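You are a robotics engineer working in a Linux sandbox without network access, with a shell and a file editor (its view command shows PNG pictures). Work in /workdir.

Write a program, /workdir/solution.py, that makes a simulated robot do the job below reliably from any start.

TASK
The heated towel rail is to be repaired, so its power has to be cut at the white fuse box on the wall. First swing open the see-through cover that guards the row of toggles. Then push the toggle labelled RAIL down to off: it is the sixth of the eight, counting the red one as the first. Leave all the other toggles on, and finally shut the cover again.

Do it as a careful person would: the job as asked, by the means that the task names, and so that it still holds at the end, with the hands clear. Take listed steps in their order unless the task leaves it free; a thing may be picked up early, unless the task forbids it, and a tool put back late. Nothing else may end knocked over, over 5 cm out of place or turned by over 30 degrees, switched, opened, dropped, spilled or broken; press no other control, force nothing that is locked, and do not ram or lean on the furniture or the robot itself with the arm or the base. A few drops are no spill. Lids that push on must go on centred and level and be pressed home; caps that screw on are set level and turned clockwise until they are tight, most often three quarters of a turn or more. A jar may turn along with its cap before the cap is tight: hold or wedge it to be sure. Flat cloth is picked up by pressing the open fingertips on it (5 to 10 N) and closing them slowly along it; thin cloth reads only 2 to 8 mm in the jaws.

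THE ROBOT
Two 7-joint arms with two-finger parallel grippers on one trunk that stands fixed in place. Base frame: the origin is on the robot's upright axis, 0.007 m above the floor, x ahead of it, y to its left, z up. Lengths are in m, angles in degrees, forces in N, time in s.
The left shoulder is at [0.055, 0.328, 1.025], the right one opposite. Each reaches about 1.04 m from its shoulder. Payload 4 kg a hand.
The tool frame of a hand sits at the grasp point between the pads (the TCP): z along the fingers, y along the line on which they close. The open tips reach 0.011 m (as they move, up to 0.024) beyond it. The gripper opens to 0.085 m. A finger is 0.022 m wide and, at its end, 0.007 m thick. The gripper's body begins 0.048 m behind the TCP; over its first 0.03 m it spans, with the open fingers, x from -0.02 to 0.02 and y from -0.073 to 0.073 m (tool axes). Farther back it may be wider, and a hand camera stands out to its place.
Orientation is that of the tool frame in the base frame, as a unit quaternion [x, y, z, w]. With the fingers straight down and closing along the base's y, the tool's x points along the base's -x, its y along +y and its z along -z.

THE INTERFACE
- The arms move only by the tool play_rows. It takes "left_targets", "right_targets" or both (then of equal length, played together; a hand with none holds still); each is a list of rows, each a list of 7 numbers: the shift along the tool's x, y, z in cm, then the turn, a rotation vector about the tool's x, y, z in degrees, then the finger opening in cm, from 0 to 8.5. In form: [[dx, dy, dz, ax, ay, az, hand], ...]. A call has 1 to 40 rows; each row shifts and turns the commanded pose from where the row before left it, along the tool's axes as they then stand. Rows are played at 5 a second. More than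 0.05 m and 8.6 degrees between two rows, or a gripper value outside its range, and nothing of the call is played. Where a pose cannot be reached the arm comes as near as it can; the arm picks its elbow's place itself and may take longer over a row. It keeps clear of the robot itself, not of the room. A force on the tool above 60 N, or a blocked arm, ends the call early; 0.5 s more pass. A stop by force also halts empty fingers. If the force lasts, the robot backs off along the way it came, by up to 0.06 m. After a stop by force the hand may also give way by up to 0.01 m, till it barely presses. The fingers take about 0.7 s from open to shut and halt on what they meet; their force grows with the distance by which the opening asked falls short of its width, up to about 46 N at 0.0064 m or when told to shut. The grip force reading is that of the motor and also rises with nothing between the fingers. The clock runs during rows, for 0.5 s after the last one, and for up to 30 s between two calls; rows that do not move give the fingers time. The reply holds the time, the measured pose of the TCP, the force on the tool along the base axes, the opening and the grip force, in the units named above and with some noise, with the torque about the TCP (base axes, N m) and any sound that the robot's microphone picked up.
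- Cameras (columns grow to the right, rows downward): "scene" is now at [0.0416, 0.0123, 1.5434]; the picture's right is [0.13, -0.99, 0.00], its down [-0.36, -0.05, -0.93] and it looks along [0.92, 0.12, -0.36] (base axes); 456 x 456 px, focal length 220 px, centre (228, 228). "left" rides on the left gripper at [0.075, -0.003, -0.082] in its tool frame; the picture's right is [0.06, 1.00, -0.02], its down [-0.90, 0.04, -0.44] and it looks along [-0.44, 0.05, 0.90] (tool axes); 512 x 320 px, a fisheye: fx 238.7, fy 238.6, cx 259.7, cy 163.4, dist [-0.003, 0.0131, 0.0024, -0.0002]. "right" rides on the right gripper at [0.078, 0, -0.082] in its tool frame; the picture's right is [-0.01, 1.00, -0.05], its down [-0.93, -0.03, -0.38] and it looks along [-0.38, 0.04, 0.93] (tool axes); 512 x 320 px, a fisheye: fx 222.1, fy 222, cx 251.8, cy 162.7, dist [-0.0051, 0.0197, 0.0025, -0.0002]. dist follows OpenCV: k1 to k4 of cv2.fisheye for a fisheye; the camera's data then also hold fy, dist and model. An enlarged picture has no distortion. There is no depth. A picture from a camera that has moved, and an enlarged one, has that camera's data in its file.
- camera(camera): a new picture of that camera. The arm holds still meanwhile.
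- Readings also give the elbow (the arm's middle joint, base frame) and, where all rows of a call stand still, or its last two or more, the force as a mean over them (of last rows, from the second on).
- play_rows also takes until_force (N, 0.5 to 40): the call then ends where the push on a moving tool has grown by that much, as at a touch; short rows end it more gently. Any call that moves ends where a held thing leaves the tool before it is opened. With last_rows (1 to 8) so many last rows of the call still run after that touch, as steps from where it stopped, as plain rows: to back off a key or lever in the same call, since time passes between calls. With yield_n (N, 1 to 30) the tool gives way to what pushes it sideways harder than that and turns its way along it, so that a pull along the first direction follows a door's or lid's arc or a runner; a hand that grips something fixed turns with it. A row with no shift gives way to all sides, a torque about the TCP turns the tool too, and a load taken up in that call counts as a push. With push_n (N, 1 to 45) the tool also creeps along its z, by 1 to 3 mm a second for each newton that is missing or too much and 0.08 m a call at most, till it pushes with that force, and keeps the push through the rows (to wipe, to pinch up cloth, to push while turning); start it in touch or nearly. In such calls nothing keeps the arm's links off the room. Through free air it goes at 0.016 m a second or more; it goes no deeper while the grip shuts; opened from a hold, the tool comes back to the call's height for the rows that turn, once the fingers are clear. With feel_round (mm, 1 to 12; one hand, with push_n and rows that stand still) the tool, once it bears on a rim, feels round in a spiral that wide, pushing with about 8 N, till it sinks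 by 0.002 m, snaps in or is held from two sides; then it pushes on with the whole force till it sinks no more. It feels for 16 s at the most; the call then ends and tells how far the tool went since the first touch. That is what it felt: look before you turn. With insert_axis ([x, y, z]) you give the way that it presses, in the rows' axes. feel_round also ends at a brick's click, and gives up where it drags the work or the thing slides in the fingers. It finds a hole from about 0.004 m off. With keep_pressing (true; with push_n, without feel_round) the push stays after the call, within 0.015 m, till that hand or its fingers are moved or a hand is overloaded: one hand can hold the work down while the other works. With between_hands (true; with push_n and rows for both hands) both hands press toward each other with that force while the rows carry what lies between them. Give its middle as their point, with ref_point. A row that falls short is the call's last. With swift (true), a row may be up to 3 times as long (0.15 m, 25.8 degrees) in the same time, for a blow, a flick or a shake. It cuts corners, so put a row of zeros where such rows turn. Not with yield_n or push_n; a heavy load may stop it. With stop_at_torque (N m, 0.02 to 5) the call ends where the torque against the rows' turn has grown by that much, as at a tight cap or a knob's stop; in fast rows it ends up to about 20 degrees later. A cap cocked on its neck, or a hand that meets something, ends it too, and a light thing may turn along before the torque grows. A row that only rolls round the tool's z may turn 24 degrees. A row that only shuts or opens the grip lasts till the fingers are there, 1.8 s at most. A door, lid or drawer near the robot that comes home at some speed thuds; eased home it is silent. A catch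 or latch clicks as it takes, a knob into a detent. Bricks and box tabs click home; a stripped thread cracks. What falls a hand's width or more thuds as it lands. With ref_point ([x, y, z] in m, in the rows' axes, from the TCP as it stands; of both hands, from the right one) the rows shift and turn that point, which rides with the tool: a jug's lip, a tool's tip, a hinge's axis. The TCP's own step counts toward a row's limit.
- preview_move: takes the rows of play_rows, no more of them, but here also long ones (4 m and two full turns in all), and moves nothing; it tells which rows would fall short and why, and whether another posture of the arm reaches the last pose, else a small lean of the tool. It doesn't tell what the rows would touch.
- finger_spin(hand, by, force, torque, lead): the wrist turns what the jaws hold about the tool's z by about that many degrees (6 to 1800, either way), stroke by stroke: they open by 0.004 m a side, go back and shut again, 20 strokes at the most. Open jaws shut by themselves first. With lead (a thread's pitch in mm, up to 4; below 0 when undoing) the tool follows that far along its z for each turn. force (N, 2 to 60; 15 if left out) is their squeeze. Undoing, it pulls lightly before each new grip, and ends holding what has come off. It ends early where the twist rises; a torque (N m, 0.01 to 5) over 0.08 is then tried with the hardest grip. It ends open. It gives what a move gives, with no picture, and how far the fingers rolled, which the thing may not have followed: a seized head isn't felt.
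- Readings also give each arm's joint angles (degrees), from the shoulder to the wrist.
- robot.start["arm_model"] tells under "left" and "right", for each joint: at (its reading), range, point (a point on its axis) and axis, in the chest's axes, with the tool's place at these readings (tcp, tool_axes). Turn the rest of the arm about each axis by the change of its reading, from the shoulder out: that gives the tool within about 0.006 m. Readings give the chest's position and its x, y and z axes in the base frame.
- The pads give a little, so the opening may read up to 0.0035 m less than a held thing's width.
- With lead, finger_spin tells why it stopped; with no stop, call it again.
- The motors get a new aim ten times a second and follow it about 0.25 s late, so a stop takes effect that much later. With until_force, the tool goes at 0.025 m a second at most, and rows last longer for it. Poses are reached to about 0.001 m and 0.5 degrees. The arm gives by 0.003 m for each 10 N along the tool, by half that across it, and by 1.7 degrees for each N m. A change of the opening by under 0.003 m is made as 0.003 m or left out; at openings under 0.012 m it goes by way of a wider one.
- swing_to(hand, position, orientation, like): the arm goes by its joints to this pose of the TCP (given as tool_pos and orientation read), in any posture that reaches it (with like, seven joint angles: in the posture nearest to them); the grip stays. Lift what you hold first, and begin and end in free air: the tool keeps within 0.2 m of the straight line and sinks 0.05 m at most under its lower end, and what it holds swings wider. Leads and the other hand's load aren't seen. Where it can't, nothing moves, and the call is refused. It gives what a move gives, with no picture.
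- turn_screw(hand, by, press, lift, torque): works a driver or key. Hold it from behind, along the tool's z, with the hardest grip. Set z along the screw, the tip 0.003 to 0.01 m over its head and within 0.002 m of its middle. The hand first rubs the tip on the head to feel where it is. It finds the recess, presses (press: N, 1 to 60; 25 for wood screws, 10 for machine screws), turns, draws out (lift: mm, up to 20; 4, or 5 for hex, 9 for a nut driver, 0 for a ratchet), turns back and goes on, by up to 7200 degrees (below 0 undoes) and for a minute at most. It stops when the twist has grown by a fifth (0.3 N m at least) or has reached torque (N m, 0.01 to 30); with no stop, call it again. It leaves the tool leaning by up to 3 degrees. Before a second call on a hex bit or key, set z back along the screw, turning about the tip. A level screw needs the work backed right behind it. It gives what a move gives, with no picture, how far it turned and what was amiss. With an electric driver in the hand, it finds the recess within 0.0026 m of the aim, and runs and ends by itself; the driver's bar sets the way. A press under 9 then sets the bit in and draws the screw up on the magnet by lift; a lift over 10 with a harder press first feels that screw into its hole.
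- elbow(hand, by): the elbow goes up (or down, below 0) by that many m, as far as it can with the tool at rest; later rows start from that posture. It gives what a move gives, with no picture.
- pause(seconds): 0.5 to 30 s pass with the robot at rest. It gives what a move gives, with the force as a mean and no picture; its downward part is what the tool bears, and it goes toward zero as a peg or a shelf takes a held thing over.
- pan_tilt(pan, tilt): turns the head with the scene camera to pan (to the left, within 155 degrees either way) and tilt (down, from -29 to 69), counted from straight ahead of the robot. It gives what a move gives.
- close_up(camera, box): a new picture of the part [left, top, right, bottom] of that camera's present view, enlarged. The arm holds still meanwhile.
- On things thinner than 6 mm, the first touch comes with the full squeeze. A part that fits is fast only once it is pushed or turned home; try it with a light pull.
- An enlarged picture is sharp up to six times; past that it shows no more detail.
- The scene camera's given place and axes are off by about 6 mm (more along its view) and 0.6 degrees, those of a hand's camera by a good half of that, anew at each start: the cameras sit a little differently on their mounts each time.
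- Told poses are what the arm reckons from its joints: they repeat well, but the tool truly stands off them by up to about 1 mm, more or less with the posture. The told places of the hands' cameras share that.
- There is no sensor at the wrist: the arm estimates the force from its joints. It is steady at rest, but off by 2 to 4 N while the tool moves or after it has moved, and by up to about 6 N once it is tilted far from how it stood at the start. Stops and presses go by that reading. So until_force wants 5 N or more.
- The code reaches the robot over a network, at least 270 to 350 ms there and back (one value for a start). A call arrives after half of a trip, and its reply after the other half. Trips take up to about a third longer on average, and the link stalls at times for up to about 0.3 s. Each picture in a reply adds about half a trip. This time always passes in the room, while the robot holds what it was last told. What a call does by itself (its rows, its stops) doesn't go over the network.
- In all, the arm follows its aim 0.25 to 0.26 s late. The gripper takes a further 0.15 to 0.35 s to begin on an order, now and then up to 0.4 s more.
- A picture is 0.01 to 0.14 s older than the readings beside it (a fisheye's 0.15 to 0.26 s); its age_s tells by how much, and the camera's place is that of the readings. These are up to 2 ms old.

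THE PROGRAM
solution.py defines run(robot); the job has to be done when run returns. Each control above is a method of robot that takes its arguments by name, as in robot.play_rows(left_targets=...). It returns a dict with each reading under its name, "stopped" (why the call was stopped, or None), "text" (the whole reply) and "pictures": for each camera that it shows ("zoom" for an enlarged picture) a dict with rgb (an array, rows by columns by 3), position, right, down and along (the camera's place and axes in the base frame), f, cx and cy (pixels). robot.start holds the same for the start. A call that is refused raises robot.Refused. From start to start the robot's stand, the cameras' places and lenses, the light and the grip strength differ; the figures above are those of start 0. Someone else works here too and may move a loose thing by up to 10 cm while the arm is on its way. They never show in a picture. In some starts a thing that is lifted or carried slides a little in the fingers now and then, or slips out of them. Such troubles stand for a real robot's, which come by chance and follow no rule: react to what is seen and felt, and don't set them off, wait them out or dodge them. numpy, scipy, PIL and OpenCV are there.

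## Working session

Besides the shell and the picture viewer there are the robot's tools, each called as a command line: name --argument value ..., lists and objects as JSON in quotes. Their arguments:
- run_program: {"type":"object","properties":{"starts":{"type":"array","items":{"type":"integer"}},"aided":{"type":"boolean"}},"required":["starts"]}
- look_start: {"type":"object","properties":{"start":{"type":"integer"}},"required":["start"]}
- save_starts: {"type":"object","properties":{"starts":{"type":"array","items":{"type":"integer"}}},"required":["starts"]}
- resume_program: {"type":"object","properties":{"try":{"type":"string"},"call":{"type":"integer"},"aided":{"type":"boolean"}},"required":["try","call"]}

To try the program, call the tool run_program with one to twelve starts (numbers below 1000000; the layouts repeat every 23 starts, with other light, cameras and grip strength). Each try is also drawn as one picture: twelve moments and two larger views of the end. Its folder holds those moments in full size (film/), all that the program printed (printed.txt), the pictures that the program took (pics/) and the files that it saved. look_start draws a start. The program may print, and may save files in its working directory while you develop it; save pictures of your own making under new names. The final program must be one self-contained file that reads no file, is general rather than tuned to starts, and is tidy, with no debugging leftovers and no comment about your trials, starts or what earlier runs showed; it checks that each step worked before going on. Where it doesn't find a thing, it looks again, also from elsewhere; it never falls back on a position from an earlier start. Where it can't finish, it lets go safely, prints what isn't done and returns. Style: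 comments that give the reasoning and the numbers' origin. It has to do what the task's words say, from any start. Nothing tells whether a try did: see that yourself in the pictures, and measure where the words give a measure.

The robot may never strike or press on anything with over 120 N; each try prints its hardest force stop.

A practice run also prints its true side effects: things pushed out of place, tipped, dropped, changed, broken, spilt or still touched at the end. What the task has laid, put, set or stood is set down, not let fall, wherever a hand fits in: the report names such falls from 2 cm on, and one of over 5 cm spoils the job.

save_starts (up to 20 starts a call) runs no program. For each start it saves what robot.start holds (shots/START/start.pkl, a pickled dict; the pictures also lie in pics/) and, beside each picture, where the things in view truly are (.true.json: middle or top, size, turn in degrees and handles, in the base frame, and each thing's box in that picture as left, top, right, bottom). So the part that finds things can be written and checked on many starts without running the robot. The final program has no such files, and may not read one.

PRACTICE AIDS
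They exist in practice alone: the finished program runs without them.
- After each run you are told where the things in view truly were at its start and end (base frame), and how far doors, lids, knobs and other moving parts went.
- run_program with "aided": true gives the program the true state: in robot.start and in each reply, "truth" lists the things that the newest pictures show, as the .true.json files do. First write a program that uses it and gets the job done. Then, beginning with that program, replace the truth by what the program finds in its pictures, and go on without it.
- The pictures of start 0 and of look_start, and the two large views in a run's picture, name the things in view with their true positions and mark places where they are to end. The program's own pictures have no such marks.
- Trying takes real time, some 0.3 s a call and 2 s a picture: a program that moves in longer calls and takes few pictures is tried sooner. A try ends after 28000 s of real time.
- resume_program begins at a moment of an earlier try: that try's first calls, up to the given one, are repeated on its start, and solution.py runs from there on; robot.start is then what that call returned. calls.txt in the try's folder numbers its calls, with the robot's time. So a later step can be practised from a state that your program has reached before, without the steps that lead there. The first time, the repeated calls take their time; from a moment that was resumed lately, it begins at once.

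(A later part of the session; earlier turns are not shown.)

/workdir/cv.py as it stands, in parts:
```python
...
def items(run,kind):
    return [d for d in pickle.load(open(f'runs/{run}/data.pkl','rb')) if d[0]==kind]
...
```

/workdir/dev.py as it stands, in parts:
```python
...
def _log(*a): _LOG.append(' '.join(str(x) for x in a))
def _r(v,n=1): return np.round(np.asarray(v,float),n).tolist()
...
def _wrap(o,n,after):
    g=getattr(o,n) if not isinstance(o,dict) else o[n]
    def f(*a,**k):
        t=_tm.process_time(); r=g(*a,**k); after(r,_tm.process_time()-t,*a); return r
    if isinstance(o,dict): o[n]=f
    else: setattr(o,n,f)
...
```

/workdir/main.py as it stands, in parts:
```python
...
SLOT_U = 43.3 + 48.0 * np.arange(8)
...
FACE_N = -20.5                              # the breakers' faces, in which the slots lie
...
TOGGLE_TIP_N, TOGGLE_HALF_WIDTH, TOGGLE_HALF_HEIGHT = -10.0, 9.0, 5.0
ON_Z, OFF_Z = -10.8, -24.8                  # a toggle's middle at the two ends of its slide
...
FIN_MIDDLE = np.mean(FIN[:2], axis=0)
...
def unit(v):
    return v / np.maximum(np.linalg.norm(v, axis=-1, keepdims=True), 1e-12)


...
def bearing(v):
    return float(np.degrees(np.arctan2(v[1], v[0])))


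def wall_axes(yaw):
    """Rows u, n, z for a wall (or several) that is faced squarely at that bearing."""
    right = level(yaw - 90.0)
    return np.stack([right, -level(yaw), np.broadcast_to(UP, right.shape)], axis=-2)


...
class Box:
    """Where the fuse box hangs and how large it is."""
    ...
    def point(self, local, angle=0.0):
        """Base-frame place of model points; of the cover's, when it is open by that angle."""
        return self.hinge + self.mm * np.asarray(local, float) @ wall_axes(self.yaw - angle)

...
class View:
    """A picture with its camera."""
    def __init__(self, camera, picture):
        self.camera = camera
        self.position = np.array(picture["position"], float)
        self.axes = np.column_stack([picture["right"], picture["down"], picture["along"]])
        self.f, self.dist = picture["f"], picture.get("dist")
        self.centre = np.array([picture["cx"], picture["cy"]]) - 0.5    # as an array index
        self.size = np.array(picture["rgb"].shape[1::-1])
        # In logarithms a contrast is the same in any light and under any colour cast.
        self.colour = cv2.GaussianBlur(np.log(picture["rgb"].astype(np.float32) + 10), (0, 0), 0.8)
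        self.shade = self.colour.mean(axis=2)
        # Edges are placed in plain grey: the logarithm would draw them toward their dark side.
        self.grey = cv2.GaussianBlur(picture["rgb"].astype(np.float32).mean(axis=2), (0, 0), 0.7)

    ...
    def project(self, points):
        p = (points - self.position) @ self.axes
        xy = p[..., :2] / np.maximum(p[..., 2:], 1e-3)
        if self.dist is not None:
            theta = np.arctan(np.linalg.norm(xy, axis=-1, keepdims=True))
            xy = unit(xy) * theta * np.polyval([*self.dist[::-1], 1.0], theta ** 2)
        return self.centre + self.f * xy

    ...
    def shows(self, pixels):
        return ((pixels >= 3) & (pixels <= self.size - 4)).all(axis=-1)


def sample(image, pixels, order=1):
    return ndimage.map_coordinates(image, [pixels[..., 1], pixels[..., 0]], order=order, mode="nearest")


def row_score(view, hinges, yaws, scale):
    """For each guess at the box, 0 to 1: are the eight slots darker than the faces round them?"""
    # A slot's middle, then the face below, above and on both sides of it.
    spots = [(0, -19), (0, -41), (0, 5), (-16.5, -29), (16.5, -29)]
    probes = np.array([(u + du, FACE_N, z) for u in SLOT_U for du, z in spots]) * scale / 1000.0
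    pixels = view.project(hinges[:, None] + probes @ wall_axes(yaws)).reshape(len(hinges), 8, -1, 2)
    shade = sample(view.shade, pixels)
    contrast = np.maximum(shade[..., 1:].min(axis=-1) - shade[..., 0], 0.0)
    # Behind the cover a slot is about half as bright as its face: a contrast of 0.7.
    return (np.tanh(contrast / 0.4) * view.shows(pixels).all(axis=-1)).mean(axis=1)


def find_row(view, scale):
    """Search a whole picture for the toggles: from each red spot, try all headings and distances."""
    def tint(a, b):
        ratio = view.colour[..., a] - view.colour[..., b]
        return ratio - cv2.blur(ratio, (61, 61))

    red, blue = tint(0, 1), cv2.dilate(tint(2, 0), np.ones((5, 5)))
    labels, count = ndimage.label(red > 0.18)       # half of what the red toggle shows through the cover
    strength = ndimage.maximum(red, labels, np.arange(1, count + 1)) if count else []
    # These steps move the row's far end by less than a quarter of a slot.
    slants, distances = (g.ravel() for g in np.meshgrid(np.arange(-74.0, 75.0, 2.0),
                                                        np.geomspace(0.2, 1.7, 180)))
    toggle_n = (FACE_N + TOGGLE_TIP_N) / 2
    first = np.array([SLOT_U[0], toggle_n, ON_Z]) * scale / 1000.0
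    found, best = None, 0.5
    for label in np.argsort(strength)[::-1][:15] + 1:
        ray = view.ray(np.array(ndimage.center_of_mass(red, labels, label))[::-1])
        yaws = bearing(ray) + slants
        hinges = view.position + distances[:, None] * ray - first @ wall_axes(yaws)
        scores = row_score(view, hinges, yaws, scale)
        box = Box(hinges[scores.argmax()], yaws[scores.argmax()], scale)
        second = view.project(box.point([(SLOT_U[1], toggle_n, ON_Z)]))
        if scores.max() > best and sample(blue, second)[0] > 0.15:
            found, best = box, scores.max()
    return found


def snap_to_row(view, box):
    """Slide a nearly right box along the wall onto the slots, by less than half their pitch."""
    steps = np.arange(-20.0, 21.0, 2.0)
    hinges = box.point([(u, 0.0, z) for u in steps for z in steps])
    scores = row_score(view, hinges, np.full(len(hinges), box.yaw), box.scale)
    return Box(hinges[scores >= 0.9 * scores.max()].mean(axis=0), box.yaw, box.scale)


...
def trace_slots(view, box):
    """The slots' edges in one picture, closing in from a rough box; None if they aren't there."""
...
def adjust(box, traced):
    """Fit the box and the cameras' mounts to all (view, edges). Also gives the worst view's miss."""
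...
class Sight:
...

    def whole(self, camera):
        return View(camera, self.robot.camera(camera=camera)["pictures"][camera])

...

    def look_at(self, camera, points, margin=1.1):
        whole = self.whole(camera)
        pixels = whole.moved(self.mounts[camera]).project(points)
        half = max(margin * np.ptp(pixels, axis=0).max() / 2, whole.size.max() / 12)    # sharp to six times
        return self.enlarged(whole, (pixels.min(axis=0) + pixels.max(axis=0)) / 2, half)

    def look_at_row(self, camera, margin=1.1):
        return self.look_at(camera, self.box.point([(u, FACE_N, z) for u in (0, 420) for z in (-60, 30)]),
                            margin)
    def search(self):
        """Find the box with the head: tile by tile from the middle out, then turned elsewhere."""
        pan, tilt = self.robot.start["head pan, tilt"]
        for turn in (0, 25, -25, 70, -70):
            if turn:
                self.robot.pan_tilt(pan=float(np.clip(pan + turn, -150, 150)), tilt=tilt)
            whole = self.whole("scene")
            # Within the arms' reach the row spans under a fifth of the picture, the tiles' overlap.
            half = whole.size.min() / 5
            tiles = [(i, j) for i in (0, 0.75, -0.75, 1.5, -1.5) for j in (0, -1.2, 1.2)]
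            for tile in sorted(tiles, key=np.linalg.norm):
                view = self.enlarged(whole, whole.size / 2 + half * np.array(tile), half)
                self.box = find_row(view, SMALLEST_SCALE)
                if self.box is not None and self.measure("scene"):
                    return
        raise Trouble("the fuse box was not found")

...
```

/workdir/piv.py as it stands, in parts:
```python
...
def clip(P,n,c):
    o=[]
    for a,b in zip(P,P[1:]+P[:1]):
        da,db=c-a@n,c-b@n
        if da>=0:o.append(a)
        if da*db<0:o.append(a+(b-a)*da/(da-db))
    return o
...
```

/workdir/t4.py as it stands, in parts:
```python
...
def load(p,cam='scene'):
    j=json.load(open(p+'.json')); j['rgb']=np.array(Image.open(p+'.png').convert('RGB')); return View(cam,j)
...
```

```bash
cd /workdir && cat > fr.py <<'E'
"""collect find_row pictures with the red and blue toggles' pixels"""
import glob,json,pickle,os,numpy as np
from PIL import Image
from main import *
from multiprocessing import Pool
def pic(p):
    j=json.load(open(p[:-4]+'.json')); j['rgb']=np.array(Image.open(p).convert('RGB')); return j
def one(d):
    fs=sorted(glob.glob(d+'/pics/*.png')); out=[]; cam=None; ns=0; nh=0
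    for f in fs[3:]:
        k=f[:-4].split('_')[-1]
        if k!='zoom': cam=k; continue
        if cam=='scene':
            ns+=1
            if ns>2: continue
        else:
            nh+=1
            if nh>1: break
        p=pic(f); v=View(cam,p)
        if '1011' in d:
            v.colour=np.log(cv2.GaussianBlur(p['rgb'].astype(np.float32),(0,0),1.5)+10)
        b=find_row(v,.9)
        px=None if b is None else v.project(b.point([(SLOT_U[i],-15,ON_Z) for i in (0,1,7)]))
        out.append((f,cam,px))
    return out
if __name__=='__main__':
    seen={}
    for d in sorted(glob.glob('runs/0*')):
        if int(d[5:8])>=9 and int(d[5:8]) not in (21,22): seen[d.split('start')[1]]=d
    R=sum(Pool(2).map(one,list(seen.values())),[])
    pickle.dump(R,open('/tmp/fr.pkl','wb')); print(len(R),[r[0] for r in R if r[2] is None])
E
time python3 fr.py
```

```text
138 ['runs/019_start45/pics/002_zoom.png', 'runs/019_start45/pics/003_zoom.png', 'runs/020_start50/pics/004_zoom.png', 'runs/025_start1011/pics/002_zoom.png']
real	0m14.581s
user	0m26.084s
sys	0m2.095s
```

save_starts --starts '[2001,2002,2003,2004,2005,2006,2007,2008,2009,2010,2011,2012,2013,2014,2015,2016,2017,2018,2019,2020]'

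```text
shots/2001: start.pkl, pics/000_scene.true.json, pics/000_right.true.json, pics/000_left.true.json
shots/2002: start.pkl, pics/000_scene.true.json, pics/000_right.true.json, pics/000_left.true.json
shots/2003: start.pkl, pics/000_scene.true.json, pics/000_right.true.json, pics/000_left.true.json
shots/2004: start.pkl, pics/000_scene.true.json, pics/000_right.true.json, pics/000_left.true.json
shots/2005: start.pkl, pics/000_scene.true.json, pics/000_right.true.json, pics/000_left.true.json
shots/2006: start.pkl, pics/000_scene.true.json, pics/000_right.true.json, pics/000_left.true.json
shots/2007: start.pkl, pics/000_scene.true.json, pics/000_right.true.json, pics/000_left.true.json
shots/2008: start.pkl, pics/000_scene.true.json, pics/000_right.true.json, pics/000_left.true.json
shots/2009: start.pkl, pics/000_scene.true.json, pics/000_right.true.json, pics/000_left.true.json
shots/2010: start.pkl, pics/000_scene.true.json, pics/000_right.true.json, pics/000_left.true.json
shots/2011: start.pkl, pics/000_scene.true.json, pics/000_right.true.json, pics/000_left.true.json
shots/2012: start.pkl, pics/000_scene.true.json, pics/000_right.true.json, pics/000_left.true.json
shots/2013: start.pkl, pics/000_scene.true.json, pics/000_right.true.json, pics/000_left.true.json
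shots/2014: start.pkl, pics/000_scene.true.json, pics/000_right.true.json, pics/000_left.true.json
shots/2015: start.pkl, pics/000_scene.true.json, pics/000_right.true.json, pics/000_left.true.json
shots/2016: start.pkl, pics/000_scene.true.json, pics/000_right.true.json, pics/000_left.true.json
shots/2017: start.pkl, pics/000_scene.true.json, pics/000_right.true.json, pics/000_left.true.json
shots/2018: start.pkl, pics/000_scene.true.json, pics/000_right.true.json, pics/000_left.true.json
shots/2019: start.pkl, pics/000_scene.true.json, pics/000_right.true.json, pics/000_left.true.json
shots/2020: start.pkl, pics/000_scene.true.json, pics/000_right.true.json, pics/000_left.true.json
```

```bash
cd /workdir && cat > fr2.py <<'E'
import pickle,numpy as np,cv2,sys
from scipy import ndimage
from fr import pic
R=[r for r in pickle.load(open('/tmp/fr.pkl','rb')) if r[2] is not None]
def aug(rgb,g):
    x=rgb.astype(np.float32)*g.uniform(.7,1.25)*np.exp(g.normal(0,.08,3))
    s=g.uniform(-1,1)
    x=x+s*(x-cv2.GaussianBlur(x,(0,0),1.2))
    x=x+g.normal(0,g.uniform(0,4),x.shape)
    return np.clip(x,0,255).astype(np.uint8)
def old(rgb):
    c=cv2.GaussianBlur(np.log(rgb.astype(np.float32)+10),(0,0),.8)
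    return cand(c,'max')
def cand(c,how,th=.18):
    t=lambda a,b:(c[...,a]-c[...,b])-cv2.blur(c[...,a]-c[...,b],(61,61))
    red,blue=t(0,1),cv2.dilate(t(2,0),np.ones((5,5)))
    L,n=ndimage.label(red>th); idx=np.arange(1,n+1)
    if not n: return red,blue,np.zeros((0,2))
    st=ndimage.maximum(red,L,idx) if how=='max' else ndimage.sum(red,L,idx)
    return red,blue,np.array(ndimage.center_of_mass(red,L,np.argsort(st)[::-1]+1))[:,::-1]
def mk(s,how,th,off=10): return lambda rgb:cand(np.log(cv2.GaussianBlur(rgb.astype(np.float32),(0,0),s)+off),how,th)
M={'old':old,'1.0max.18':mk(1,'max',.18),'1.5max.12':mk(1.5,'max',.12),'1.5max.1':mk(1.5,'max',.1),'1.5sum.1':mk(1.5,'sum',.1),'2max.1':mk(2,'max',.1),'2max.08':mk(2,'max',.08)}
for A in (0,3):
  for k,f in M.items():
    g=np.random.default_rng(0); out=[]
    for p,cam,px in R:
        rgb=pic(p)['rgb']
        for im in ([rgb] if not A else [aug(rgb,g) for _ in range(A)]):
            red,blue,C=f(im); pitch=np.linalg.norm(px[1]-px[0])
            d=np.linalg.norm(C-px[0],axis=1)/pitch
            rank=int(np.argmax(d<.2)) if (d<.2).any() else 99
            x,y=px[0].round().astype(int); X,Y=px[1].round().astype(int)
            out.append((rank,red[y-2:y+3,x-2:x+3].max(),blue[Y,X],len(C)))
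    o=np.array(out); print(A,k,'ranks',np.sort(o[:,0])[-8:].astype(int),'red',np.percentile(o[:,1],[0,5,50]).round(2),'blue',np.percentile(o[:,2],[0,5,50]).round(2),'n',np.percentile(o[:,3],[50,100]))
E
python3 fr2.py
```

```text
0 old ranks [ 1  1  1  1  1  3  6 30] red [0.18 0.25 0.51] blue [0.18 0.23 0.44] n [ 1. 67.]
0 1.0max.18 ranks [ 0  1  1  1  1  1  1 99] red [0.18 0.24 0.5 ] blue [0.17 0.22 0.43] n [ 1. 11.]
0 1.5max.12 ranks [1 1 1 1 1 1 1 1] red [0.15 0.22 0.47] blue [0.15 0.19 0.41] n [ 2. 10.]
0 1.5max.1 ranks [1 1 1 1 1 1 1 1] red [0.15 0.22 0.47] blue [0.15 0.19 0.41] n [ 2. 16.]
0 1.5sum.1 ranks [3 3 3 3 3 3 3 5] red [0.15 0.22 0.47] blue [0.15 0.19 0.41] n [ 2. 16.]
0 2max.1 ranks [1 1 1 1 1 1 1 1] red [0.13 0.2  0.44] blue [0.12 0.17 0.37] n [ 2. 12.]
0 2max.08 ranks [1 1 1 1 1 1 1 1] red [0.13 0.2  0.44] blue [0.12 0.17 0.37] n [ 2. 20.]
3 old ranks [ 3  3  3  4  5 30 48 99] red [0.16 0.24 0.51] blue [0.14 0.24 0.45] n [  2. 330.]
3 1.0max.18 ranks [ 1  1  1  1  1  2  2 99] red [0.15 0.23 0.51] blue [0.14 0.22 0.44] n [ 1. 68.]
3 1.5max.12 ranks [1 1 1 1 1 1 1 1] red [0.13 0.21 0.48] blue [0.13 0.2  0.4 ] n [ 2. 41.]
3 1.5max.1 ranks [1 1 1 1 1 1 1 1] red [0.13 0.21 0.48] blue [0.13 0.2  0.4 ] n [ 2.5 83. ]
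3 1.5sum.1 ranks [ 3  3  3  4  5  5  5 13] red [0.13 0.21 0.48] blue [0.13 0.2  0.4 ] n [ 2.5 83. ]
3 2max.1 ranks [1 1 1 1 1 1 1 1] red [0.11 0.2  0.44] blue [0.1  0.17 0.37] n [ 2. 33.]
3 2max.08 ranks [1 1 1 1 1 1 1 1] red [0.11 0.2  0.44] blue [0.1  0.17 0.37] n [ 3. 55.]
```

```bash
cd /workdir && sed -i 's/for i in (0,1,7)/for i in range(8)/' fr.py && python3 fr.py && cat > fr3.py <<'E'
import pickle,numpy as np,cv2,sys
from scipy import ndimage
from fr import pic
from main import sample
R=[r for r in pickle.load(open('/tmp/fr.pkl','rb')) if r[2] is not None]
def aug(rgb,g):
    x=rgb.astype(np.float32)*g.uniform(.7,1.25)*np.exp(g.normal(0,.08,3))
    s=g.uniform(-1,1)
    x=x+s*(x-cv2.GaussianBlur(x,(0,0),1.2))
    x=x+g.normal(0,g.uniform(0,4),x.shape)
    return np.clip(x,0,255).astype(np.uint8)
if __name__=='__main__':
 for A in (0,3):
    g=np.random.default_rng(0); out=[]
    for p,cam,px in R:
        rgb=pic(p)['rgb']
        for im in ([rgb] if not A else [aug(rgb,g) for _ in range(A)]):
            c=np.log(cv2.GaussianBlur(im.astype(np.float32),(0,0),1.5)+10)
            t=lambda a,b:(c[...,a]-c[...,b])-cv2.blur(c[...,a]-c[...,b],(61,61))
            red,blue=cv2.dilate(t(0,1),np.ones((5,5))),cv2.dilate(t(2,0),np.ones((5,5)))
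            r,b=sample(red,px),sample(blue,px)
            w=sample(c[...,0]-c[...,2],px); m=np.median(w[2:])
            out.append((r[0],r[1:].max(),b[1],b[2:].max(),w[0]-w[1],(w[1:-1]-w[2:]).max(),w[0]-m,m-w[1],abs(w[2:]-m).max()))
    o=np.array(out)
    for n,v in zip('red0 redOther blue1 blueOther w01 wOther w0 w1 wdev'.split(),o.T): print(A,n,np.percentile(v,[0,5,50,95,100]).round(2))
E
python3 fr3.py
```

```text
138 ['runs/019_start45/pics/002_zoom.png', 'runs/019_start45/pics/003_zoom.png', 'runs/020_start50/pics/004_zoom.png', 'runs/025_start1011/pics/002_zoom.png']
0 red0 [0.15 0.22 0.47 0.63 0.69]
0 redOther [0.01 0.02 0.03 0.07 0.15]
0 blue1 [0.15 0.19 0.41 0.55 0.58]
0 blueOther [-0.    0.01  0.04  0.1   0.14]
0 w01 [0.29 0.42 0.91 1.22 1.47]
0 wOther [-0.    0.01  0.05  0.11  0.29]
0 w0 [0.16 0.27 0.51 0.71 0.92]
0 w1 [0.1  0.15 0.4  0.54 0.59]
0 wdev [0.01 0.02 0.05 0.11 0.29]
3 red0 [0.13 0.21 0.48 0.64 0.7 ]
3 redOther [0.01 0.02 0.04 0.08 0.16]
3 blue1 [0.13 0.2  0.4  0.55 0.6 ]
3 blueOther [-0.01  0.01  0.05  0.11  0.17]
3 w01 [0.24 0.42 0.92 1.24 1.49]
3 wOther [0.01 0.02 0.05 0.12 0.31]
3 w0 [0.14 0.26 0.51 0.72 0.93]
3 w1 [0.09 0.15 0.39 0.55 0.6 ]
3 wdev [0.01 0.02 0.05 0.12 0.3 ]
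```

```bash
cd /workdir && cp main.py main_v4.py && python3 - <<'E'
s=open('main.py').read()
a=s.index("        # In logarithms a contrast is the same in any light"); b=s.index("        # Edges are placed in plain grey")
s=s[:a]+'''        rgb = picture["rgb"].astype(np.float32)
        # In logarithms a contrast is the same in any light and under any colour cast.
        self.shade = cv2.GaussianBlur(np.log(rgb + 10), (0, 0), 0.8).mean(axis=2)
        # Colours are blurred first: the nearly black pixels of lettering have any hue at all.
        self.colour = np.log(cv2.GaussianBlur(rgb, (0, 0), 1.5) + 10)
'''+s[b:]
s=s.replace('cv2.GaussianBlur(picture["rgb"].astype(np.float32).mean(axis=2), (0, 0), 0.7)','cv2.GaussianBlur(rgb.mean(axis=2), (0, 0), 0.7)')
a=s.index("def find_row(view, scale):"); b=s.index("def snap_to_row")
s=s[:a]+'''def red_spots(view):
    """The middles of the ten spots that are reddest against their surroundings."""
    red = view.colour[..., 0] - view.colour[..., 1]
    red -= cv2.blur(red, (61, 61))
    # 0.08 is half of what the red toggle shows through the cover at its most slanting.
    peaks = np.argwhere((red == ndimage.maximum_filter(red, 15)) & (red > 0.08))
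    for peak in sorted(map(tuple, peaks), key=lambda p: -red[p])[:10]:
        labels = ndimage.label(red > red[peak] / 2)[0]
        yield np.array(ndimage.center_of_mass(red, labels, labels[peak]))[::-1]


def find_row(view, scale):
    """Search a whole picture for the toggles: from each red spot, try all headings and distances."""
    # These steps move the row's far end by less than a quarter of a slot.
    slants, distances = (g.ravel() for g in np.meshgrid(np.arange(-74.0, 75.0, 2.0),
                                                        np.geomspace(0.2, 1.7, 180)))
    toggles = np.array([(u, (FACE_N + TOGGLE_TIP_N) / 2, ON_Z) for u in SLOT_U])
    found, best = None, 0.5
    for spot in red_spots(view):
        ray = view.ray(spot)
        yaws = bearing(ray) + slants
        hinges = view.position + distances[:, None] * ray - toggles[0] * scale / 1000.0 @ wall_axes(yaws)
        scores = row_score(view, hinges, yaws, scale)
        box = Box(hinges[scores.argmax()], yaws[scores.argmax()], scale)
        # Red then blue, by more than black toggles differ (0.1), rules out a count that is off by a slot.
        warmth = sample(view.colour[..., 0] - view.colour[..., 2], view.project(box.point(toggles)))
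        if scores.max() > best and (warmth.argmax(), warmth.argmin()) == (0, 1) and np.ptp(warmth) > 0.18:
            found, best = box, scores.max()
    return found


'''+s[b:]
open('main.py','w').write(s)
E
cat > fr4.py <<'E'
import pickle,numpy as np,cv2,sys,glob
from fr import pic
from fr3 import aug,R
from main import *
from multiprocessing import Pool
def one(a):
    i,(p,cam,px)=a; g=np.random.default_rng(i); P=pic(p); rgb=P['rgb']; out=[]
    for k in range(4):
        P['rgb']=aug(rgb,g) if k else rgb
        v=View(cam,P); b=find_row(v,.9)
        if b is None: out.append((p,k,0,0,0,0)); continue
        q=v.project(b.point([(u,-15,ON_Z) for u in SLOT_U])); e=trace_slots(v,b)
        out.append((p,k,1,(np.linalg.norm(q-px,axis=1)/np.linalg.norm(np.gradient(px,axis=0),axis=1)).max(),row_score(v,b.hinge[None],np.array([b.yaw]),.9)[0],len(e.points)/e.tried if e else 0))
    # negatives: red toggle painted out
    neg=0
    for k in range(3):
        im=aug(rgb,g); x=int((px[k,0]+px[k+1,0])/2); im[:,:x]=im[:,x:x+1]; P['rgb']=im
        neg+=find_row(View(cam,P),.9) is not None
    return out,neg
if __name__=='__main__':
    O=Pool(2).map(one,list(enumerate(R)))
    print('false positives',sum(o[1] for o in O),'of',3*len(O))
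    o=sum((o[0] for o in O),[])
    print('missed',[(x[0][5:],x[1]) for x in o if not x[2]])
    for nm,sel in (('tile',lambda p:'002_z' in p),('row',lambda p:'004_z' in p),('hand',lambda p:'002_z' not in p and '004_z' not in p)):
      for real in (1,0):
        a=np.array([x[3:] for x in o if x[2] and sel(x[0]) and (x[1]==0)==real]); print(nm,real,'off',np.sort(a[:,0])[-3:].round(2),'score',np.sort(a[:,1])[:5].round(2),'traced',np.sort(a[:,2])[:6].round(2))
E
time python3 fr4.py
```

```text
false positives 0 of 402
missed []
tile 1 off [0.19 0.27 0.29] score [0.66 0.76 0.79 0.81 0.81] traced [0.69 0.82 0.88 0.91 0.91 0.92]
tile 0 off [0.29 0.3  0.35] score [0.66 0.67 0.67 0.76 0.77] traced [0.53 0.54 0.55 0.58 0.69 0.82]
row 1 off [0.15 0.15 0.52] score [0.77 0.8  0.81 0.82 0.82] traced [0.56 0.88 0.89 0.91 0.92 0.92]
row 0 off [0.3  0.31 0.52] score [0.77 0.77 0.78 0.79 0.8 ] traced [0.55 0.88 0.88 0.88 0.88 0.89]
hand 1 off [0.08 0.08 0.08] score [0.85 0.95 0.95 0.95 0.95] traced [1. 1. 1. 1. 1. 1.]
hand 0 off [0.13 0.14 0.22] score [0.84 0.85 0.85 0.95 0.95] traced [1. 1. 1. 1. 1. 1.]
real	3m7.694s
user	5m41.860s
sys	0m23.887s
```

```bash
cd /workdir && cat > fr5.py <<'E'
from fr import pic
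from fr3 import R
from main import *
from PIL import Image
ims=[]
for p,cam,px in R:
    if '004_z' not in p: continue
    P=pic(p); v=View(cam,P); b=find_row(v,.9); q=v.project(b.point([(u,-15,ON_Z) for u in SLOT_U]))
    off=(np.linalg.norm(q-px,axis=1)/np.linalg.norm(np.gradient(px,axis=0),axis=1)).max(); e=trace_slots(v,b)
    if off>.3 or len(e.points)/e.tried<.8:
        print(p,off,len(e.points)/e.tried,b.yaw,adjust(b,[(v,e)])[0].yaw); im=P['rgb'].copy()
        for x in px: cv2.circle(im,tuple(int(t) for t in x),2,(0,255,0),-1)
        for x in q: cv2.circle(im,tuple(int(t) for t in x),2,(255,0,0),-1)
        ims.append(cv2.resize(im,None,fx=2,fy=2))
Image.fromarray(np.hstack(ims)).save('/tmp/m.png')
E
python3 fr5.py
```

```text
runs/018_start6/pics/004_zoom.png 0.5237230276815593 0.5625 -43.0567357984214 -37.9713262234386
```

View /tmp/m.png

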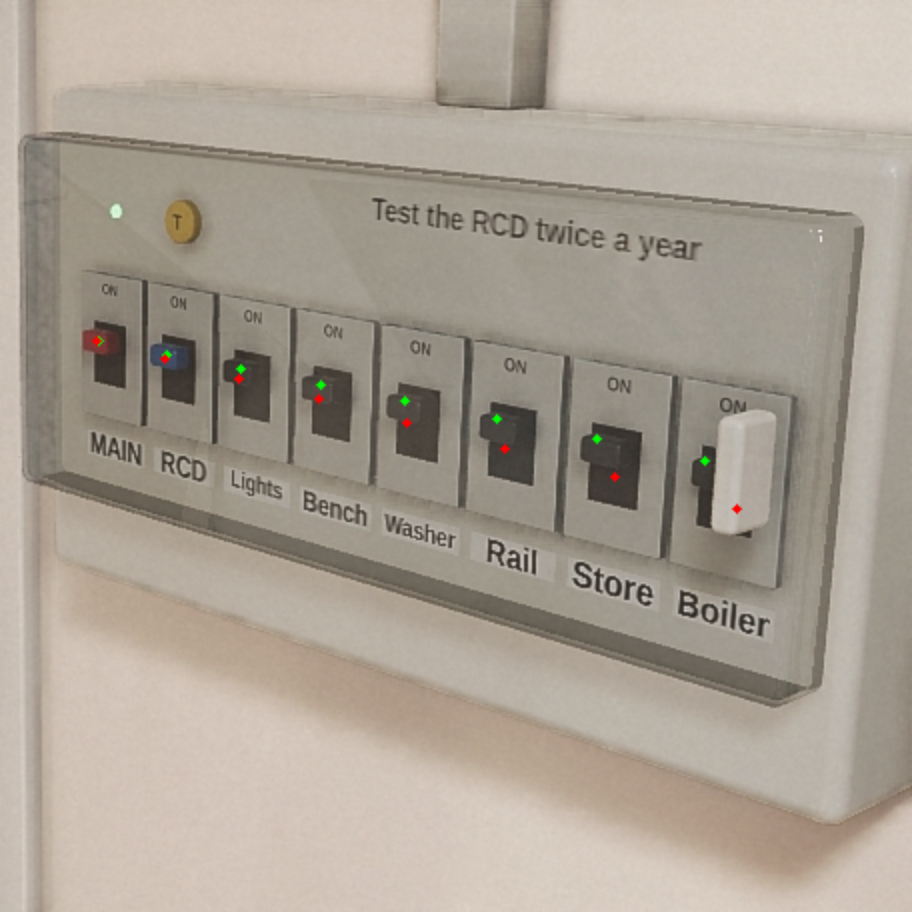

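```bash
cd /workdir && python3 - <<'E'
s=open('main.py').read()
s=s.replace('''    # A slot's middle, then the face below, above and on both sides of it.
    spots = [(0, -19), (0, -41), (0, 5), (-16.5, -29), (16.5, -29)]
''','''    # Two spots in a slot (one alone may be a letter), then the face below, above and on both sides of it.
    spots = [(0, -12), (0, -24), (0, -41), (0, 5), (-16.5, -29), (16.5, -29)]
''')
s=s.replace("np.maximum(shade[..., 1:].min(axis=-1) - shade[..., 0], 0.0)","np.maximum(shade[..., 2:].min(axis=-1) - shade[..., :2].max(axis=-1), 0.0)")
open('main.py','w').write(s)
E
time python3 fr4.py; python3 - <<'E'
import sys; sys.path.insert(0,'/workdir')
import pickle,json,glob,numpy as np
from main import *
for d in sorted(glob.glob('/workdir/shots/*'),key=lambda d:int(d.split('/')[-1])):
    s=pickle.load(open(d+'/start.pkl','rb')); T=json.load(open(d+'/pics/000_scene.true.json'))
    T=T if isinstance(T,list) else T['things']
    c=[t for t in T if t['name']=='fuse box cover'][0]
    h=np.array(c['handles'][0]);p=np.array(c['pivot'])
    b=Box([p[0],p[1],h[2]],(bearing(h-p)+c['now']+92.25+180)%360-180,np.linalg.norm((h-p)[:2])/.4055)
    v=View('scene',s['pictures']['scene'])
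    px=v.project(np.array([b.point(FIN_MIDDLE,a) for a in (0,95,112)]))
    print(d.split('/')[-1],s['head pan, tilt'],px.round().astype(int).tolist(),round(c['now']),round(b.scale,3),b.hinge.round(2),round(b.yaw))
E
```

```text
false positives 0 of 402
missed []
tile 1 off [0.32 0.33 0.45] score [0.63 0.72 0.78 0.78 0.79] traced [0.82 0.88 0.91 0.91 0.92 0.93]
tile 0 off [0.45 0.45 0.45] score [0.64 0.65 0.65 0.71 0.73] traced [0.82 0.82 0.82 0.88 0.88 0.88]
row 1 off [0.26 0.29 0.38] score [0.73 0.77 0.78 0.79 0.79] traced [0.88 0.89 0.91 0.92 0.92 0.92]
row 0 off [0.32 0.38 0.38] score [0.74 0.74 0.74 0.77 0.77] traced [0.88 0.88 0.88 0.88 0.89 0.89]
hand 1 off [0.12 0.15 0.21] score [0.81 0.89 0.9  0.9  0.9 ] traced [1. 1. 1. 1. 1. 1.]
hand 0 off [0.21 0.21 0.21] score [0.8  0.8  0.81 0.89 0.89] traced [1. 1. 1. 1. 1. 1.]
0 [7.2, 21.2] [[286, 197], [120, 193], [118, 187]] 14 0.967 [1.03 0.2  1.38] -39
1 [10.5, 14.6] [[308, 229], [174, 220], [173, 216]] 0 0.957 [1.06 0.1  1.37] -46
2 [-2.1, -4.0] [[308, 256], [122, 255], [120, 253]] 14 1.078 [ 1.07 -0.01  1.54] -47
3 [1.1, 24.0] [[308, 203], [155, 194], [153, 188]] 0 0.933 [ 1.04 -0.03  1.32] -51
4 [3.4, 11.8] [[310, 203], [123, 199], [125, 196]] 15 1.052 [1.04 0.06 1.5 ] -51
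5 [6.5, 13.2] [[302, 249], [147, 239], [146, 232]] 12 0.936 [0.99 0.1  1.33] -46
6 [11.0, 14.8] [[294, 225], [125, 219], [124, 213]] 0 0.969 [0.97 0.24 1.39] -38
7 [-4.3, 2.8] [[280, 247], [119, 247], [117, 243]] 14 1.031 [1.09 0.02 1.46] -47
8 [-0.2, 14.0] [[283, 204], [136, 201], [137, 199]] 0 1.031 [1.08 0.04 1.47] -50
9 [-0.6, 10.4] [[315, 208], [147, 207], [141, 206]] 0 1.057 [ 1.06 -0.03  1.5 ] -43
10 [4.1, 5.4] [[284, 256], [149, 250], [148, 245]] 0 0.973 [1.07 0.1  1.39] -47
11 [-4.2, -5.8] [[311, 270], [119, 272], [109, 269]] 0 1.063 [ 1.08 -0.02  1.52] -38
12 [11.3, 8.2] [[316, 216], [142, 213], [144, 211]] 0 1.062 [1.04 0.17 1.51] -45
13 [-1.4, 15.1] [[285, 229], [144, 224], [143, 218]] 15 0.948 [ 1.04 -0.    1.36] -51
14 [-2.5, 16.2] [[296, 186], [125, 185], [121, 183]] 0 1.035 [1.11 0.   1.48] -46
15 [10.5, 20.7] [[287, 209], [144, 204], [143, 198]] 17 0.954 [0.97 0.21 1.37] -39
16 [51.8, 4.8] [[280, 220], [124, 219], [125, 218]] 0 1.072 [0.58 0.94 1.54] 5
17 [50.0, 4.8] [[298, 225], [125, 223], [125, 222]] 0 1.068 [0.65 0.9  1.52] 1
18 [-5.7, 15.7] [[311, 233], [118, 236], [110, 227]] 16 0.945 [ 0.94 -0.06  1.35] -44
19 [-5.1, 17.7] [[270, 187], [125, 186], [124, 184]] 0 1.031 [1.11 0.01 1.48] -50
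20 [5.7, 9.2] [[271, 223], [126, 220], [128, 218]] 15 1.037 [1.02 0.21 1.48] -42
21 [2.7, 16.3] [[308, 187], [157, 185], [156, 183]] 10 1.041 [1.11 0.   1.5 ] -50
22 [12.7, 9.8] [[321, 211], [127, 207], [129, 204]] 17 1.05 [1.02 0.22 1.5 ] -42
2001 [10.2, 6.3] [[299, 263], [136, 256], [135, 250]] 14 0.967 [1.03 0.2  1.38] -39
2002 [8.7, 5.1] [[310, 269], [160, 259], [159, 253]] 0 0.957 [1.06 0.1  1.37] -46
2003 [1.5, 3.0] [[313, 226], [151, 226], [149, 224]] 14 1.078 [ 1.07 -0.01  1.54] -47
2004 [-0.2, 16.8] [[305, 233], [145, 224], [143, 217]] 0 0.933 [ 1.04 -0.03  1.32] -51
2005 [5.3, 1.6] [[316, 248], [136, 243], [139, 240]] 15 1.052 [1.04 0.06 1.5 ] -51
2006 [1.3, 17.9] [[286, 228], [110, 222], [109, 214]] 12 0.936 [0.99 0.1  1.33] -46
2007 [7.6, 14.9] [[274, 224], [118, 220], [118, 215]] 0 0.969 [0.97 0.24 1.39] -38
2008 [0.0, 4.8] [[309, 242], [125, 239], [123, 236]] 14 1.031 [1.09 0.02 1.46] -47
2009 [1.0, 7.5] [[299, 228], [126, 224], [127, 221]] 0 1.031 [1.08 0.04 1.47] -50
2010 [-9.0, 0.3] [[277, 245], [112, 247], [106, 244]] 0 1.057 [ 1.06 -0.03  1.5 ] -43
2011 [9.2, 7.6] [[308, 250], [167, 241], [167, 237]] 0 0.973 [1.07 0.1  1.39] -47
2012 [-4.6, -4.6] [[306, 263], [122, 265], [112, 262]] 0 1.063 [ 1.08 -0.02  1.52] -38
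2013 [8.1, 5.1] [[311, 229], [114, 225], [116, 222]] 0 1.062 [1.04 0.17 1.51] -45
2014 [4.9, 29.8] [[305, 179], [174, 171], [173, 167]] 15 0.948 [ 1.04 -0.    1.36] -51
2015 [-0.5, -1.5] [[301, 260], [140, 258], [137, 255]] 0 1.035 [1.11 0.   1.48] -46
2016 [10.3, 18.2] [[296, 217], [129, 210], [128, 204]] 17 0.954 [0.97 0.21 1.37] -39
2017 [56.4, 6.8] [[311, 210], [131, 209], [131, 208]] 0 1.072 [0.58 0.94 1.54] 5
2018 [53.0, -6.7] [[311, 273], [140, 270], [140, 267]] 0 1.068 [0.65 0.9  1.52] 1
2019 [-6.1, 18.5] [[296, 222], [135, 224], [128, 217]] 16 0.945 [ 0.94 -0.06  1.35] -44
2020 [-2.5, -2.1] [[288, 264], [124, 262], [123, 259]] 0 1.031 [1.11 0.01 1.48] -50
real	3m52.041s
user	6m57.214s
sys	0m28.241s
```

```bash
cd /workdir && python3 - <<'E'
s=open('main.py').read()
s=s.replace('''    def look_at(self, camera, points, margin=1.1):
        whole = self.whole(camera)
        pixels''','''    def look_at(self, camera, points, margin=1.1):
        """An enlarged picture of these points; the head turns to them if they aren't all in its view."""
        whole = self.whole(camera)
        if camera == "scene" and not whole.shows(whole.project(points)).all():
            way = unit(points.mean(axis=0) - whole.position)
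            self.turn_head(bearing(way), -np.degrees(np.arcsin(way[2])))
            whole = self.whole(camera)
        pixels''')
s=s.replace('''    def whole(self, camera):
''','''    def turn_head(self, pan, tilt):
        self.robot.pan_tilt(pan=float(np.clip(pan, -155, 155)), tilt=float(np.clip(tilt, -29, 69)))

    def whole(self, camera):
''')
s=s.replace("self.robot.pan_tilt(pan=float(np.clip(pan + turn, -150, 150)), tilt=tilt)","self.turn_head(pan + turn, tilt)")
open('main.py','w').write(s)
E
cat main.py dev.py > solution.py; cat >> solution.py <<'E'
_run2=run
def run(robot):
    # test: begin with the head turned away, to the left or to the right
    pan,tilt=robot.start['head pan, tilt']
    c=[t for t in robot.start['truth'] if t['name']=='fuse box cover'][0]
    by=25 if c['now']>5 else -25
    robot.pan_tilt(pan=pan+by,tilt=tilt); robot.start['head pan, tilt']=[pan+by,tilt]
    _wrap(Sight,'turn_head',lambda r,t,s,*a:_log('HEAD',_r(a)))
    _run2(robot)
E
```

```text
(no output)
```

run_program --starts '[1011,1001]' --aided true

```text
start 1011: the program ran to its end; ended at 188 s after 110 calls; force stops 0; side effects: none; picture: runs/027_start1011/film.png
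truly, at the start (base frame, m): fuse box cover middle [0.826, 0.095, 1.499], turned to 16.8 degrees (shut 0.0, open 110.0); key safe door middle [0.567, -0.283, 1.393], turned to 0.0 degrees (shut 0.0, open 110.0); wind-up torch switch middle [0.599, -0.183, 0.855], slid to 0.0 (shut 0.0, open 0.015); torch crank middle [0.67, -0.246, 0.866], turned to -0.0 degrees (shut 0.0, open 360.0); shoe dryer timer middle [0.517, -0.111, 0.814], turned to 0.0 degrees (shut 0.0, open 180.0); wind-up torch middle [0.635, -0.215, 0.827], turned -132.0 degrees; key safe middle wheel middle [0.565, -0.279, 1.528], turned to 0.0 degrees (shut 0.0, open 324.0)
truly, at the end (base frame, m): fuse box cover middle [0.869, 0.045, 1.499], turned to 0.0 degrees (shut 0.0, open 110.0); towel rail breaker middle [0.832, -0.016, 1.473], slid to -0.0 (shut 0.0, open 0.015); key safe door middle [0.567, -0.283, 1.393], turned to 0.0 degrees (shut 0.0, open 110.0); torch crank middle [0.67, -0.246, 0.866], turned to -0.0 degrees (shut 0.0, open 360.0); shoe dryer timer middle [0.517, -0.111, 0.814], turned to 0.0 degrees (shut 0.0, open 180.0); wind-up torch middle [0.635, -0.215, 0.827], turned -132.0 degrees; key safe right wheel middle [0.516, -0.333, 1.528], turned to 0.0 degrees (shut 0.0, open 324.0); key safe middle wheel middle [0.565, -0.279, 1.528], turned to 0.0 degrees (shut 0.0, open 324.0)
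truly, parts that move: fuse box cover turns from 0 (shut) to 110 (open) degrees: 16.8 at the start, 0 to 94.7 on the way, 0 at the end; key safe door turns from 0 (shut) to 110 (open) degrees: 0 at the start, 0 to 0 on the way, 0 at the end; wind-up torch switch slides from 0 (shut) to 15 (open) mm: 0 at the start, 0 to 0 on the way, 0 at the end; torch crank turns from 0 (shut) to 360 (open) degrees: -0 at the start, -0 to -0 on the way, -0 at the end; shoe dryer timer turns from 0 (shut) to 180 (open) degrees: 0 at the start, 0 to 0 on the way, 0 at the end; key safe middle wheel turns from 0 (shut) to 324 (open) degrees: 0 at the start, 0 to 0 on the way, 0 at the end; key safe right wheel turns from 0 (shut) to 324 (open) degrees: 0 at the start, 0 to 0 on the way, 0 at the end; towel rail breaker slides from 0 (shut) to 15 (open) mm: 14.6 at the start, -0 to 14.6 on the way, -0 at the end
Done: RAIL is off and the cover is shut.

start 1001: the program ran to its end; ended at 211 s after 110 calls; force stops 0; side effects: none; picture: runs/027_start1001/film.png
truly, at the start (base frame, m): fuse box cover middle [0.879, 0.005, 1.509], turned to 0.0 degrees (shut 0.0, open 110.0); key safe door middle [0.557, -0.311, 1.402], turned to 0.0 degrees (shut 0.0, open 110.0); wind-up torch switch middle [0.594, -0.212, 0.857], slid to 0.0 (shut 0.0, open 0.015); torch crank middle [0.662, -0.279, 0.868], turned to 0.0 degrees (shut 0.0, open 360.0); shoe dryer timer middle [0.515, -0.135, 0.816], turned to 0.0 degrees (shut 0.0, open 180.0); wind-up torch middle [0.628, -0.246, 0.829], turned -135.0 degrees; key safe right wheel middle [0.503, -0.359, 1.539], turned to 0.0 degrees (shut 0.0, open 324.0); key safe middle wheel middle [0.555, -0.307, 1.539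], turned to 0.0 degrees (shut 0.0, open 324.0)
truly, at the end (base frame, m): fuse box cover middle [0.879, 0.005, 1.509], turned to -0.0 degrees (shut 0.0, open 110.0); towel rail breaker middle [0.838, -0.055, 1.483], slid to -0.0 (shut 0.0, open 0.015); key safe door middle [0.557, -0.311, 1.402], turned to 0.0 degrees (shut 0.0, open 110.0); torch crank middle [0.662, -0.279, 0.868], turned to 0.0 degrees (shut 0.0, open 360.0); shoe dryer timer middle [0.515, -0.135, 0.816], turned to 0.0 degrees (shut 0.0, open 180.0); wind-up torch middle [0.628, -0.246, 0.829], turned -135.0 degrees; key safe right wheel middle [0.503, -0.359, 1.539], turned to 0.0 degrees (shut 0.0, open 324.0); key safe middle wheel middle [0.555, -0.307, 1.539], turned to 0.0 degrees (shut 0.0, open 324.0)
truly, parts that move: fuse box cover turns from 0 (shut) to 110 (open) degrees: 0 at the start, 0 to 92.4 on the way, -0 at the end; key safe door turns from 0 (shut) to 110 (open) degrees: 0 at the start, 0 to 0 on the way, 0 at the end; wind-up torch switch slides from 0 (shut) to 15 (open) mm: 0 at the start, 0 to 0 on the way, 0 at the end; torch crank turns from 0 (shut) to 360 (open) degrees: 0 at the start, 0 to 0 on the way, 0 at the end; shoe dryer timer turns from 0 (shut) to 180 (open) degrees: 0 at the start, 0 to 0 on the way, 0 at the end; key safe right wheel turns from 0 (shut) to 324 (open) degrees: 0 at the start, 0 to 0 on the way, 0 at the end; key safe middle wheel turns from 0 (shut) to 324 (open) degrees: 0 at the start, 0 to 0 on the way, 0 at the end; towel rail breaker slides from 0 (shut) to 15 (open) mm: 14.8 at the start, -0 to 14.8 on the way, -0 at the end
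Done: RAIL is off and the cover is shut.
```

```bash
cd /workdir && for d in runs/026*; do echo $d; grep -E '^(MEASURE|COVER|HEAD|TOGGLE|SWING|TAKE|PUSH)' $d/log.txt | cut -c1-190; done
```

```text
runs/026*grep: runs/026*/log.txt: No such file or directory
```

```bash
cd /workdir && cp main.py solution.py; for d in runs/027*; do echo $d; grep -E '^(MEASURE|COVER|HEAD|TOGGLE|SWING|TAKE|PUSH)' $d/log.txt | cut -c1-190; done
```

```text
runs/027_start1001
MEASURE scene True 0.3s n 92 scale 0.900 mount [-0.0, -0.0, 0.0, -0.15, 0.01, -0.08] err fin [56.7, 76.5, 4.5] hinge [118.8, 78.9, 4.5]
COVER scene 0.6s -0.3 true 0.0 score 0.76 next 0.48
MEASURE left True 1.0s n 96 scale 1.056 mount [-0.64, 0.02, 1.65, 0.14, -0.04, -0.09] err fin [1.5, 2.6, 0.7] hinge [4.0, 1.3, 0.7]
MEASURE left True 0.2s n 96 scale 1.054 mount [0.24, -0.87, 1.56, 0.3, -0.04, -0.11] err fin [-0.7, 2.6, 1.4] hinge [2.5, 2.3, 1.4]
MEASURE left True 0.2s n 63 scale 1.052 mount [0.14, -0.85, 0.13, 0.33, -0.01, -0.11] err fin [-1.7, 4.3, 2.0] hinge [2.2, 4.3, 2.0]
MEASURE left True 0.2s n 96 scale 1.055 mount [-0.6, -0.31, 2.75, 0.39, 0.08, -0.07] err fin [-0.2, 1.2, 2.0] hinge [2.5, 1.4, 2.0]
TAKE left True
SWING left 93.0 True felt 92.2 true 92.4
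HEAD [35.6, 3.4]
COVER scene 0.2s 94.2 true 92.3 score 0.62 next 0.49
PUSH left 0.002 True heading 14 pitch 6.5
HEAD [-4.0, 5.1]
TOGGLE 0.78 0.60 1.01 1.00 1.00 -1.05 1.06 1.00
COVER left 0.3s 92.1 true 92.3 score 0.68 next 0.42
TAKE left True
SWING left 0.0 True felt 0.5 true 0.0
COVER scene 0.1s -0.1 true -0.0 score 0.80 next 0.62
runs/027_start1011
HEAD [-1.4, 4.6]
MEASURE scene True 0.3s n 88 scale 0.900 mount [0.0, -0.0, -0.05, -0.2, 0.01, -0.04] err fin [45.8, 72.4, 14.7] hinge [103.9, 73.4, 14.7]
COVER scene 0.6s 16.8 true 16.8 score 0.75 next 0.51
MEASURE left True 0.5s n 96 scale 1.034 mount [0.86, 0.06, 1.39, 0.02, 0.01, -0.07] err fin [-2.5, 7.8, 2.0] hinge [3.9, 7.8, 2.0]
MEASURE left True 0.2s n 96 scale 1.040 mount [1.23, -1.5, 1.26, -0.03, -0.15, -0.12] err fin [-2.3, 5.4, 0.7] hinge [1.5, 4.9, 0.7]
MEASURE left True 0.2s n 72 scale 1.044 mount [0.05, -1.4, 3.91, -0.09, -0.11, -0.08] err fin [-0.4, 2.2, -0.8] hinge [1.9, 0.8, -0.8]
MEASURE left True 0.2s n 96 scale 1.045 mount [-0.5, -1.94, 4.51, -0.06, -0.09, -0.08] err fin [-0.7, 1.1, -1.4] hinge [1.4, -0.1, -1.4]
TAKE left True
SWING left 95.0 True felt 95.0 true 94.7
COVER scene 0.2s 96.0 true 94.7 score 0.73 next 0.57
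PUSH left 0.002 True heading 10 pitch 0.7
TOGGLE 0.97 0.56 1.08 1.06 1.09 -1.11 1.08 1.06
COVER left 0.2s 94.9 true 94.7 score 0.71 next 0.44
TAKE left True
SWING left 0.0 True felt 0.5 true 0.0
COVER scene 0.1s -0.3 true 0.0 score 0.79 next 0.61
```

save_starts --starts '[2021,2022,2023,2024,2025,2026,2027,2028,2029,2030,2031,2032,2033,2034,2035,2036,2037,2038,2039,2040]'

```text
shots/2021: start.pkl, pics/000_scene.true.json, pics/000_right.true.json, pics/000_left.true.json
shots/2022: start.pkl, pics/000_scene.true.json, pics/000_right.true.json, pics/000_left.true.json
shots/2023: start.pkl, pics/000_scene.true.json, pics/000_right.true.json, pics/000_left.true.json
shots/2024: start.pkl, pics/000_scene.true.json, pics/000_right.true.json, pics/000_left.true.json
shots/2025: start.pkl, pics/000_scene.true.json, pics/000_right.true.json, pics/000_left.true.json
shots/2026: start.pkl, pics/000_scene.true.json, pics/000_right.true.json, pics/000_left.true.json
shots/2027: start.pkl, pics/000_scene.true.json, pics/000_right.true.json, pics/000_left.true.json
shots/2028: start.pkl, pics/000_scene.true.json, pics/000_right.true.json, pics/000_left.true.json
shots/2029: start.pkl, pics/000_scene.true.json, pics/000_right.true.json, pics/000_left.true.json
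shots/2030: start.pkl, pics/000_scene.true.json, pics/000_right.true.json, pics/000_left.true.json
shots/2031: start.pkl, pics/000_scene.true.json, pics/000_right.true.json, pics/000_left.true.json
shots/2032: start.pkl, pics/000_scene.true.json, pics/000_right.true.json, pics/000_left.true.json
shots/2033: start.pkl, pics/000_scene.true.json, pics/000_right.true.json, pics/000_left.true.json
shots/2034: start.pkl, pics/000_scene.true.json, pics/000_right.true.json, pics/000_left.true.json
shots/2035: start.pkl, pics/000_scene.true.json, pics/000_right.true.json, pics/000_left.true.json
shots/2036: start.pkl, pics/000_scene.true.json, pics/000_right.true.json, pics/000_left.true.json
shots/2037: start.pkl, pics/000_scene.true.json, pics/000_right.true.json, pics/000_left.true.json
shots/2038: start.pkl, pics/000_scene.true.json, pics/000_right.true.json, pics/000_left.true.json
shots/2039: start.pkl, pics/000_scene.true.json, pics/000_right.true.json, pics/000_left.true.json
shots/2040: start.pkl, pics/000_scene.true.json, pics/000_right.true.json, pics/000_left.true.json
```

save_starts --starts '[2041,2042,2043,2044,2045,2046,2047,2048,2049,2050,2051,2052,2053,2054,2055,2056,2057,2058,2059,2060]'

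```text
shots/2041: start.pkl, pics/000_scene.true.json, pics/000_right.true.json, pics/000_left.true.json
shots/2042: start.pkl, pics/000_scene.true.json, pics/000_right.true.json, pics/000_left.true.json
shots/2043: start.pkl, pics/000_scene.true.json, pics/000_right.true.json, pics/000_left.true.json
shots/2044: start.pkl, pics/000_scene.true.json, pics/000_right.true.json, pics/000_left.true.json
shots/2045: start.pkl, pics/000_scene.true.json, pics/000_right.true.json, pics/000_left.true.json
shots/2046: start.pkl, pics/000_scene.true.json, pics/000_right.true.json, pics/000_left.true.json
shots/2047: start.pkl, pics/000_scene.true.json, pics/000_right.true.json, pics/000_left.true.json
shots/2048: start.pkl, pics/000_scene.true.json, pics/000_right.true.json, pics/000_left.true.json
shots/2049: start.pkl, pics/000_scene.true.json, pics/000_right.true.json, pics/000_left.true.json
shots/2050: start.pkl, pics/000_scene.true.json, pics/000_right.true.json, pics/000_left.true.json
shots/2051: start.pkl, pics/000_scene.true.json, pics/000_right.true.json, pics/000_left.true.json
shots/2052: start.pkl, pics/000_scene.true.json, pics/000_right.true.json, pics/000_left.true.json
shots/2053: start.pkl, pics/000_scene.true.json, pics/000_right.true.json, pics/000_left.true.json
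shots/2054: start.pkl, pics/000_scene.true.json, pics/000_right.true.json, pics/000_left.true.json
shots/2055: start.pkl, pics/000_scene.true.json, pics/000_right.true.json, pics/000_left.true.json
shots/2056: start.pkl, pics/000_scene.true.json, pics/000_right.true.json, pics/000_left.true.json
shots/2057: start.pkl, pics/000_scene.true.json, pics/000_right.true.json, pics/000_left.true.json
shots/2058: start.pkl, pics/000_scene.true.json, pics/000_right.true.json, pics/000_left.true.json
shots/2059: start.pkl, pics/000_scene.true.json, pics/000_right.true.json, pics/000_left.true.json
shots/2060: start.pkl, pics/000_scene.true.json, pics/000_right.true.json, pics/000_left.true.json
```

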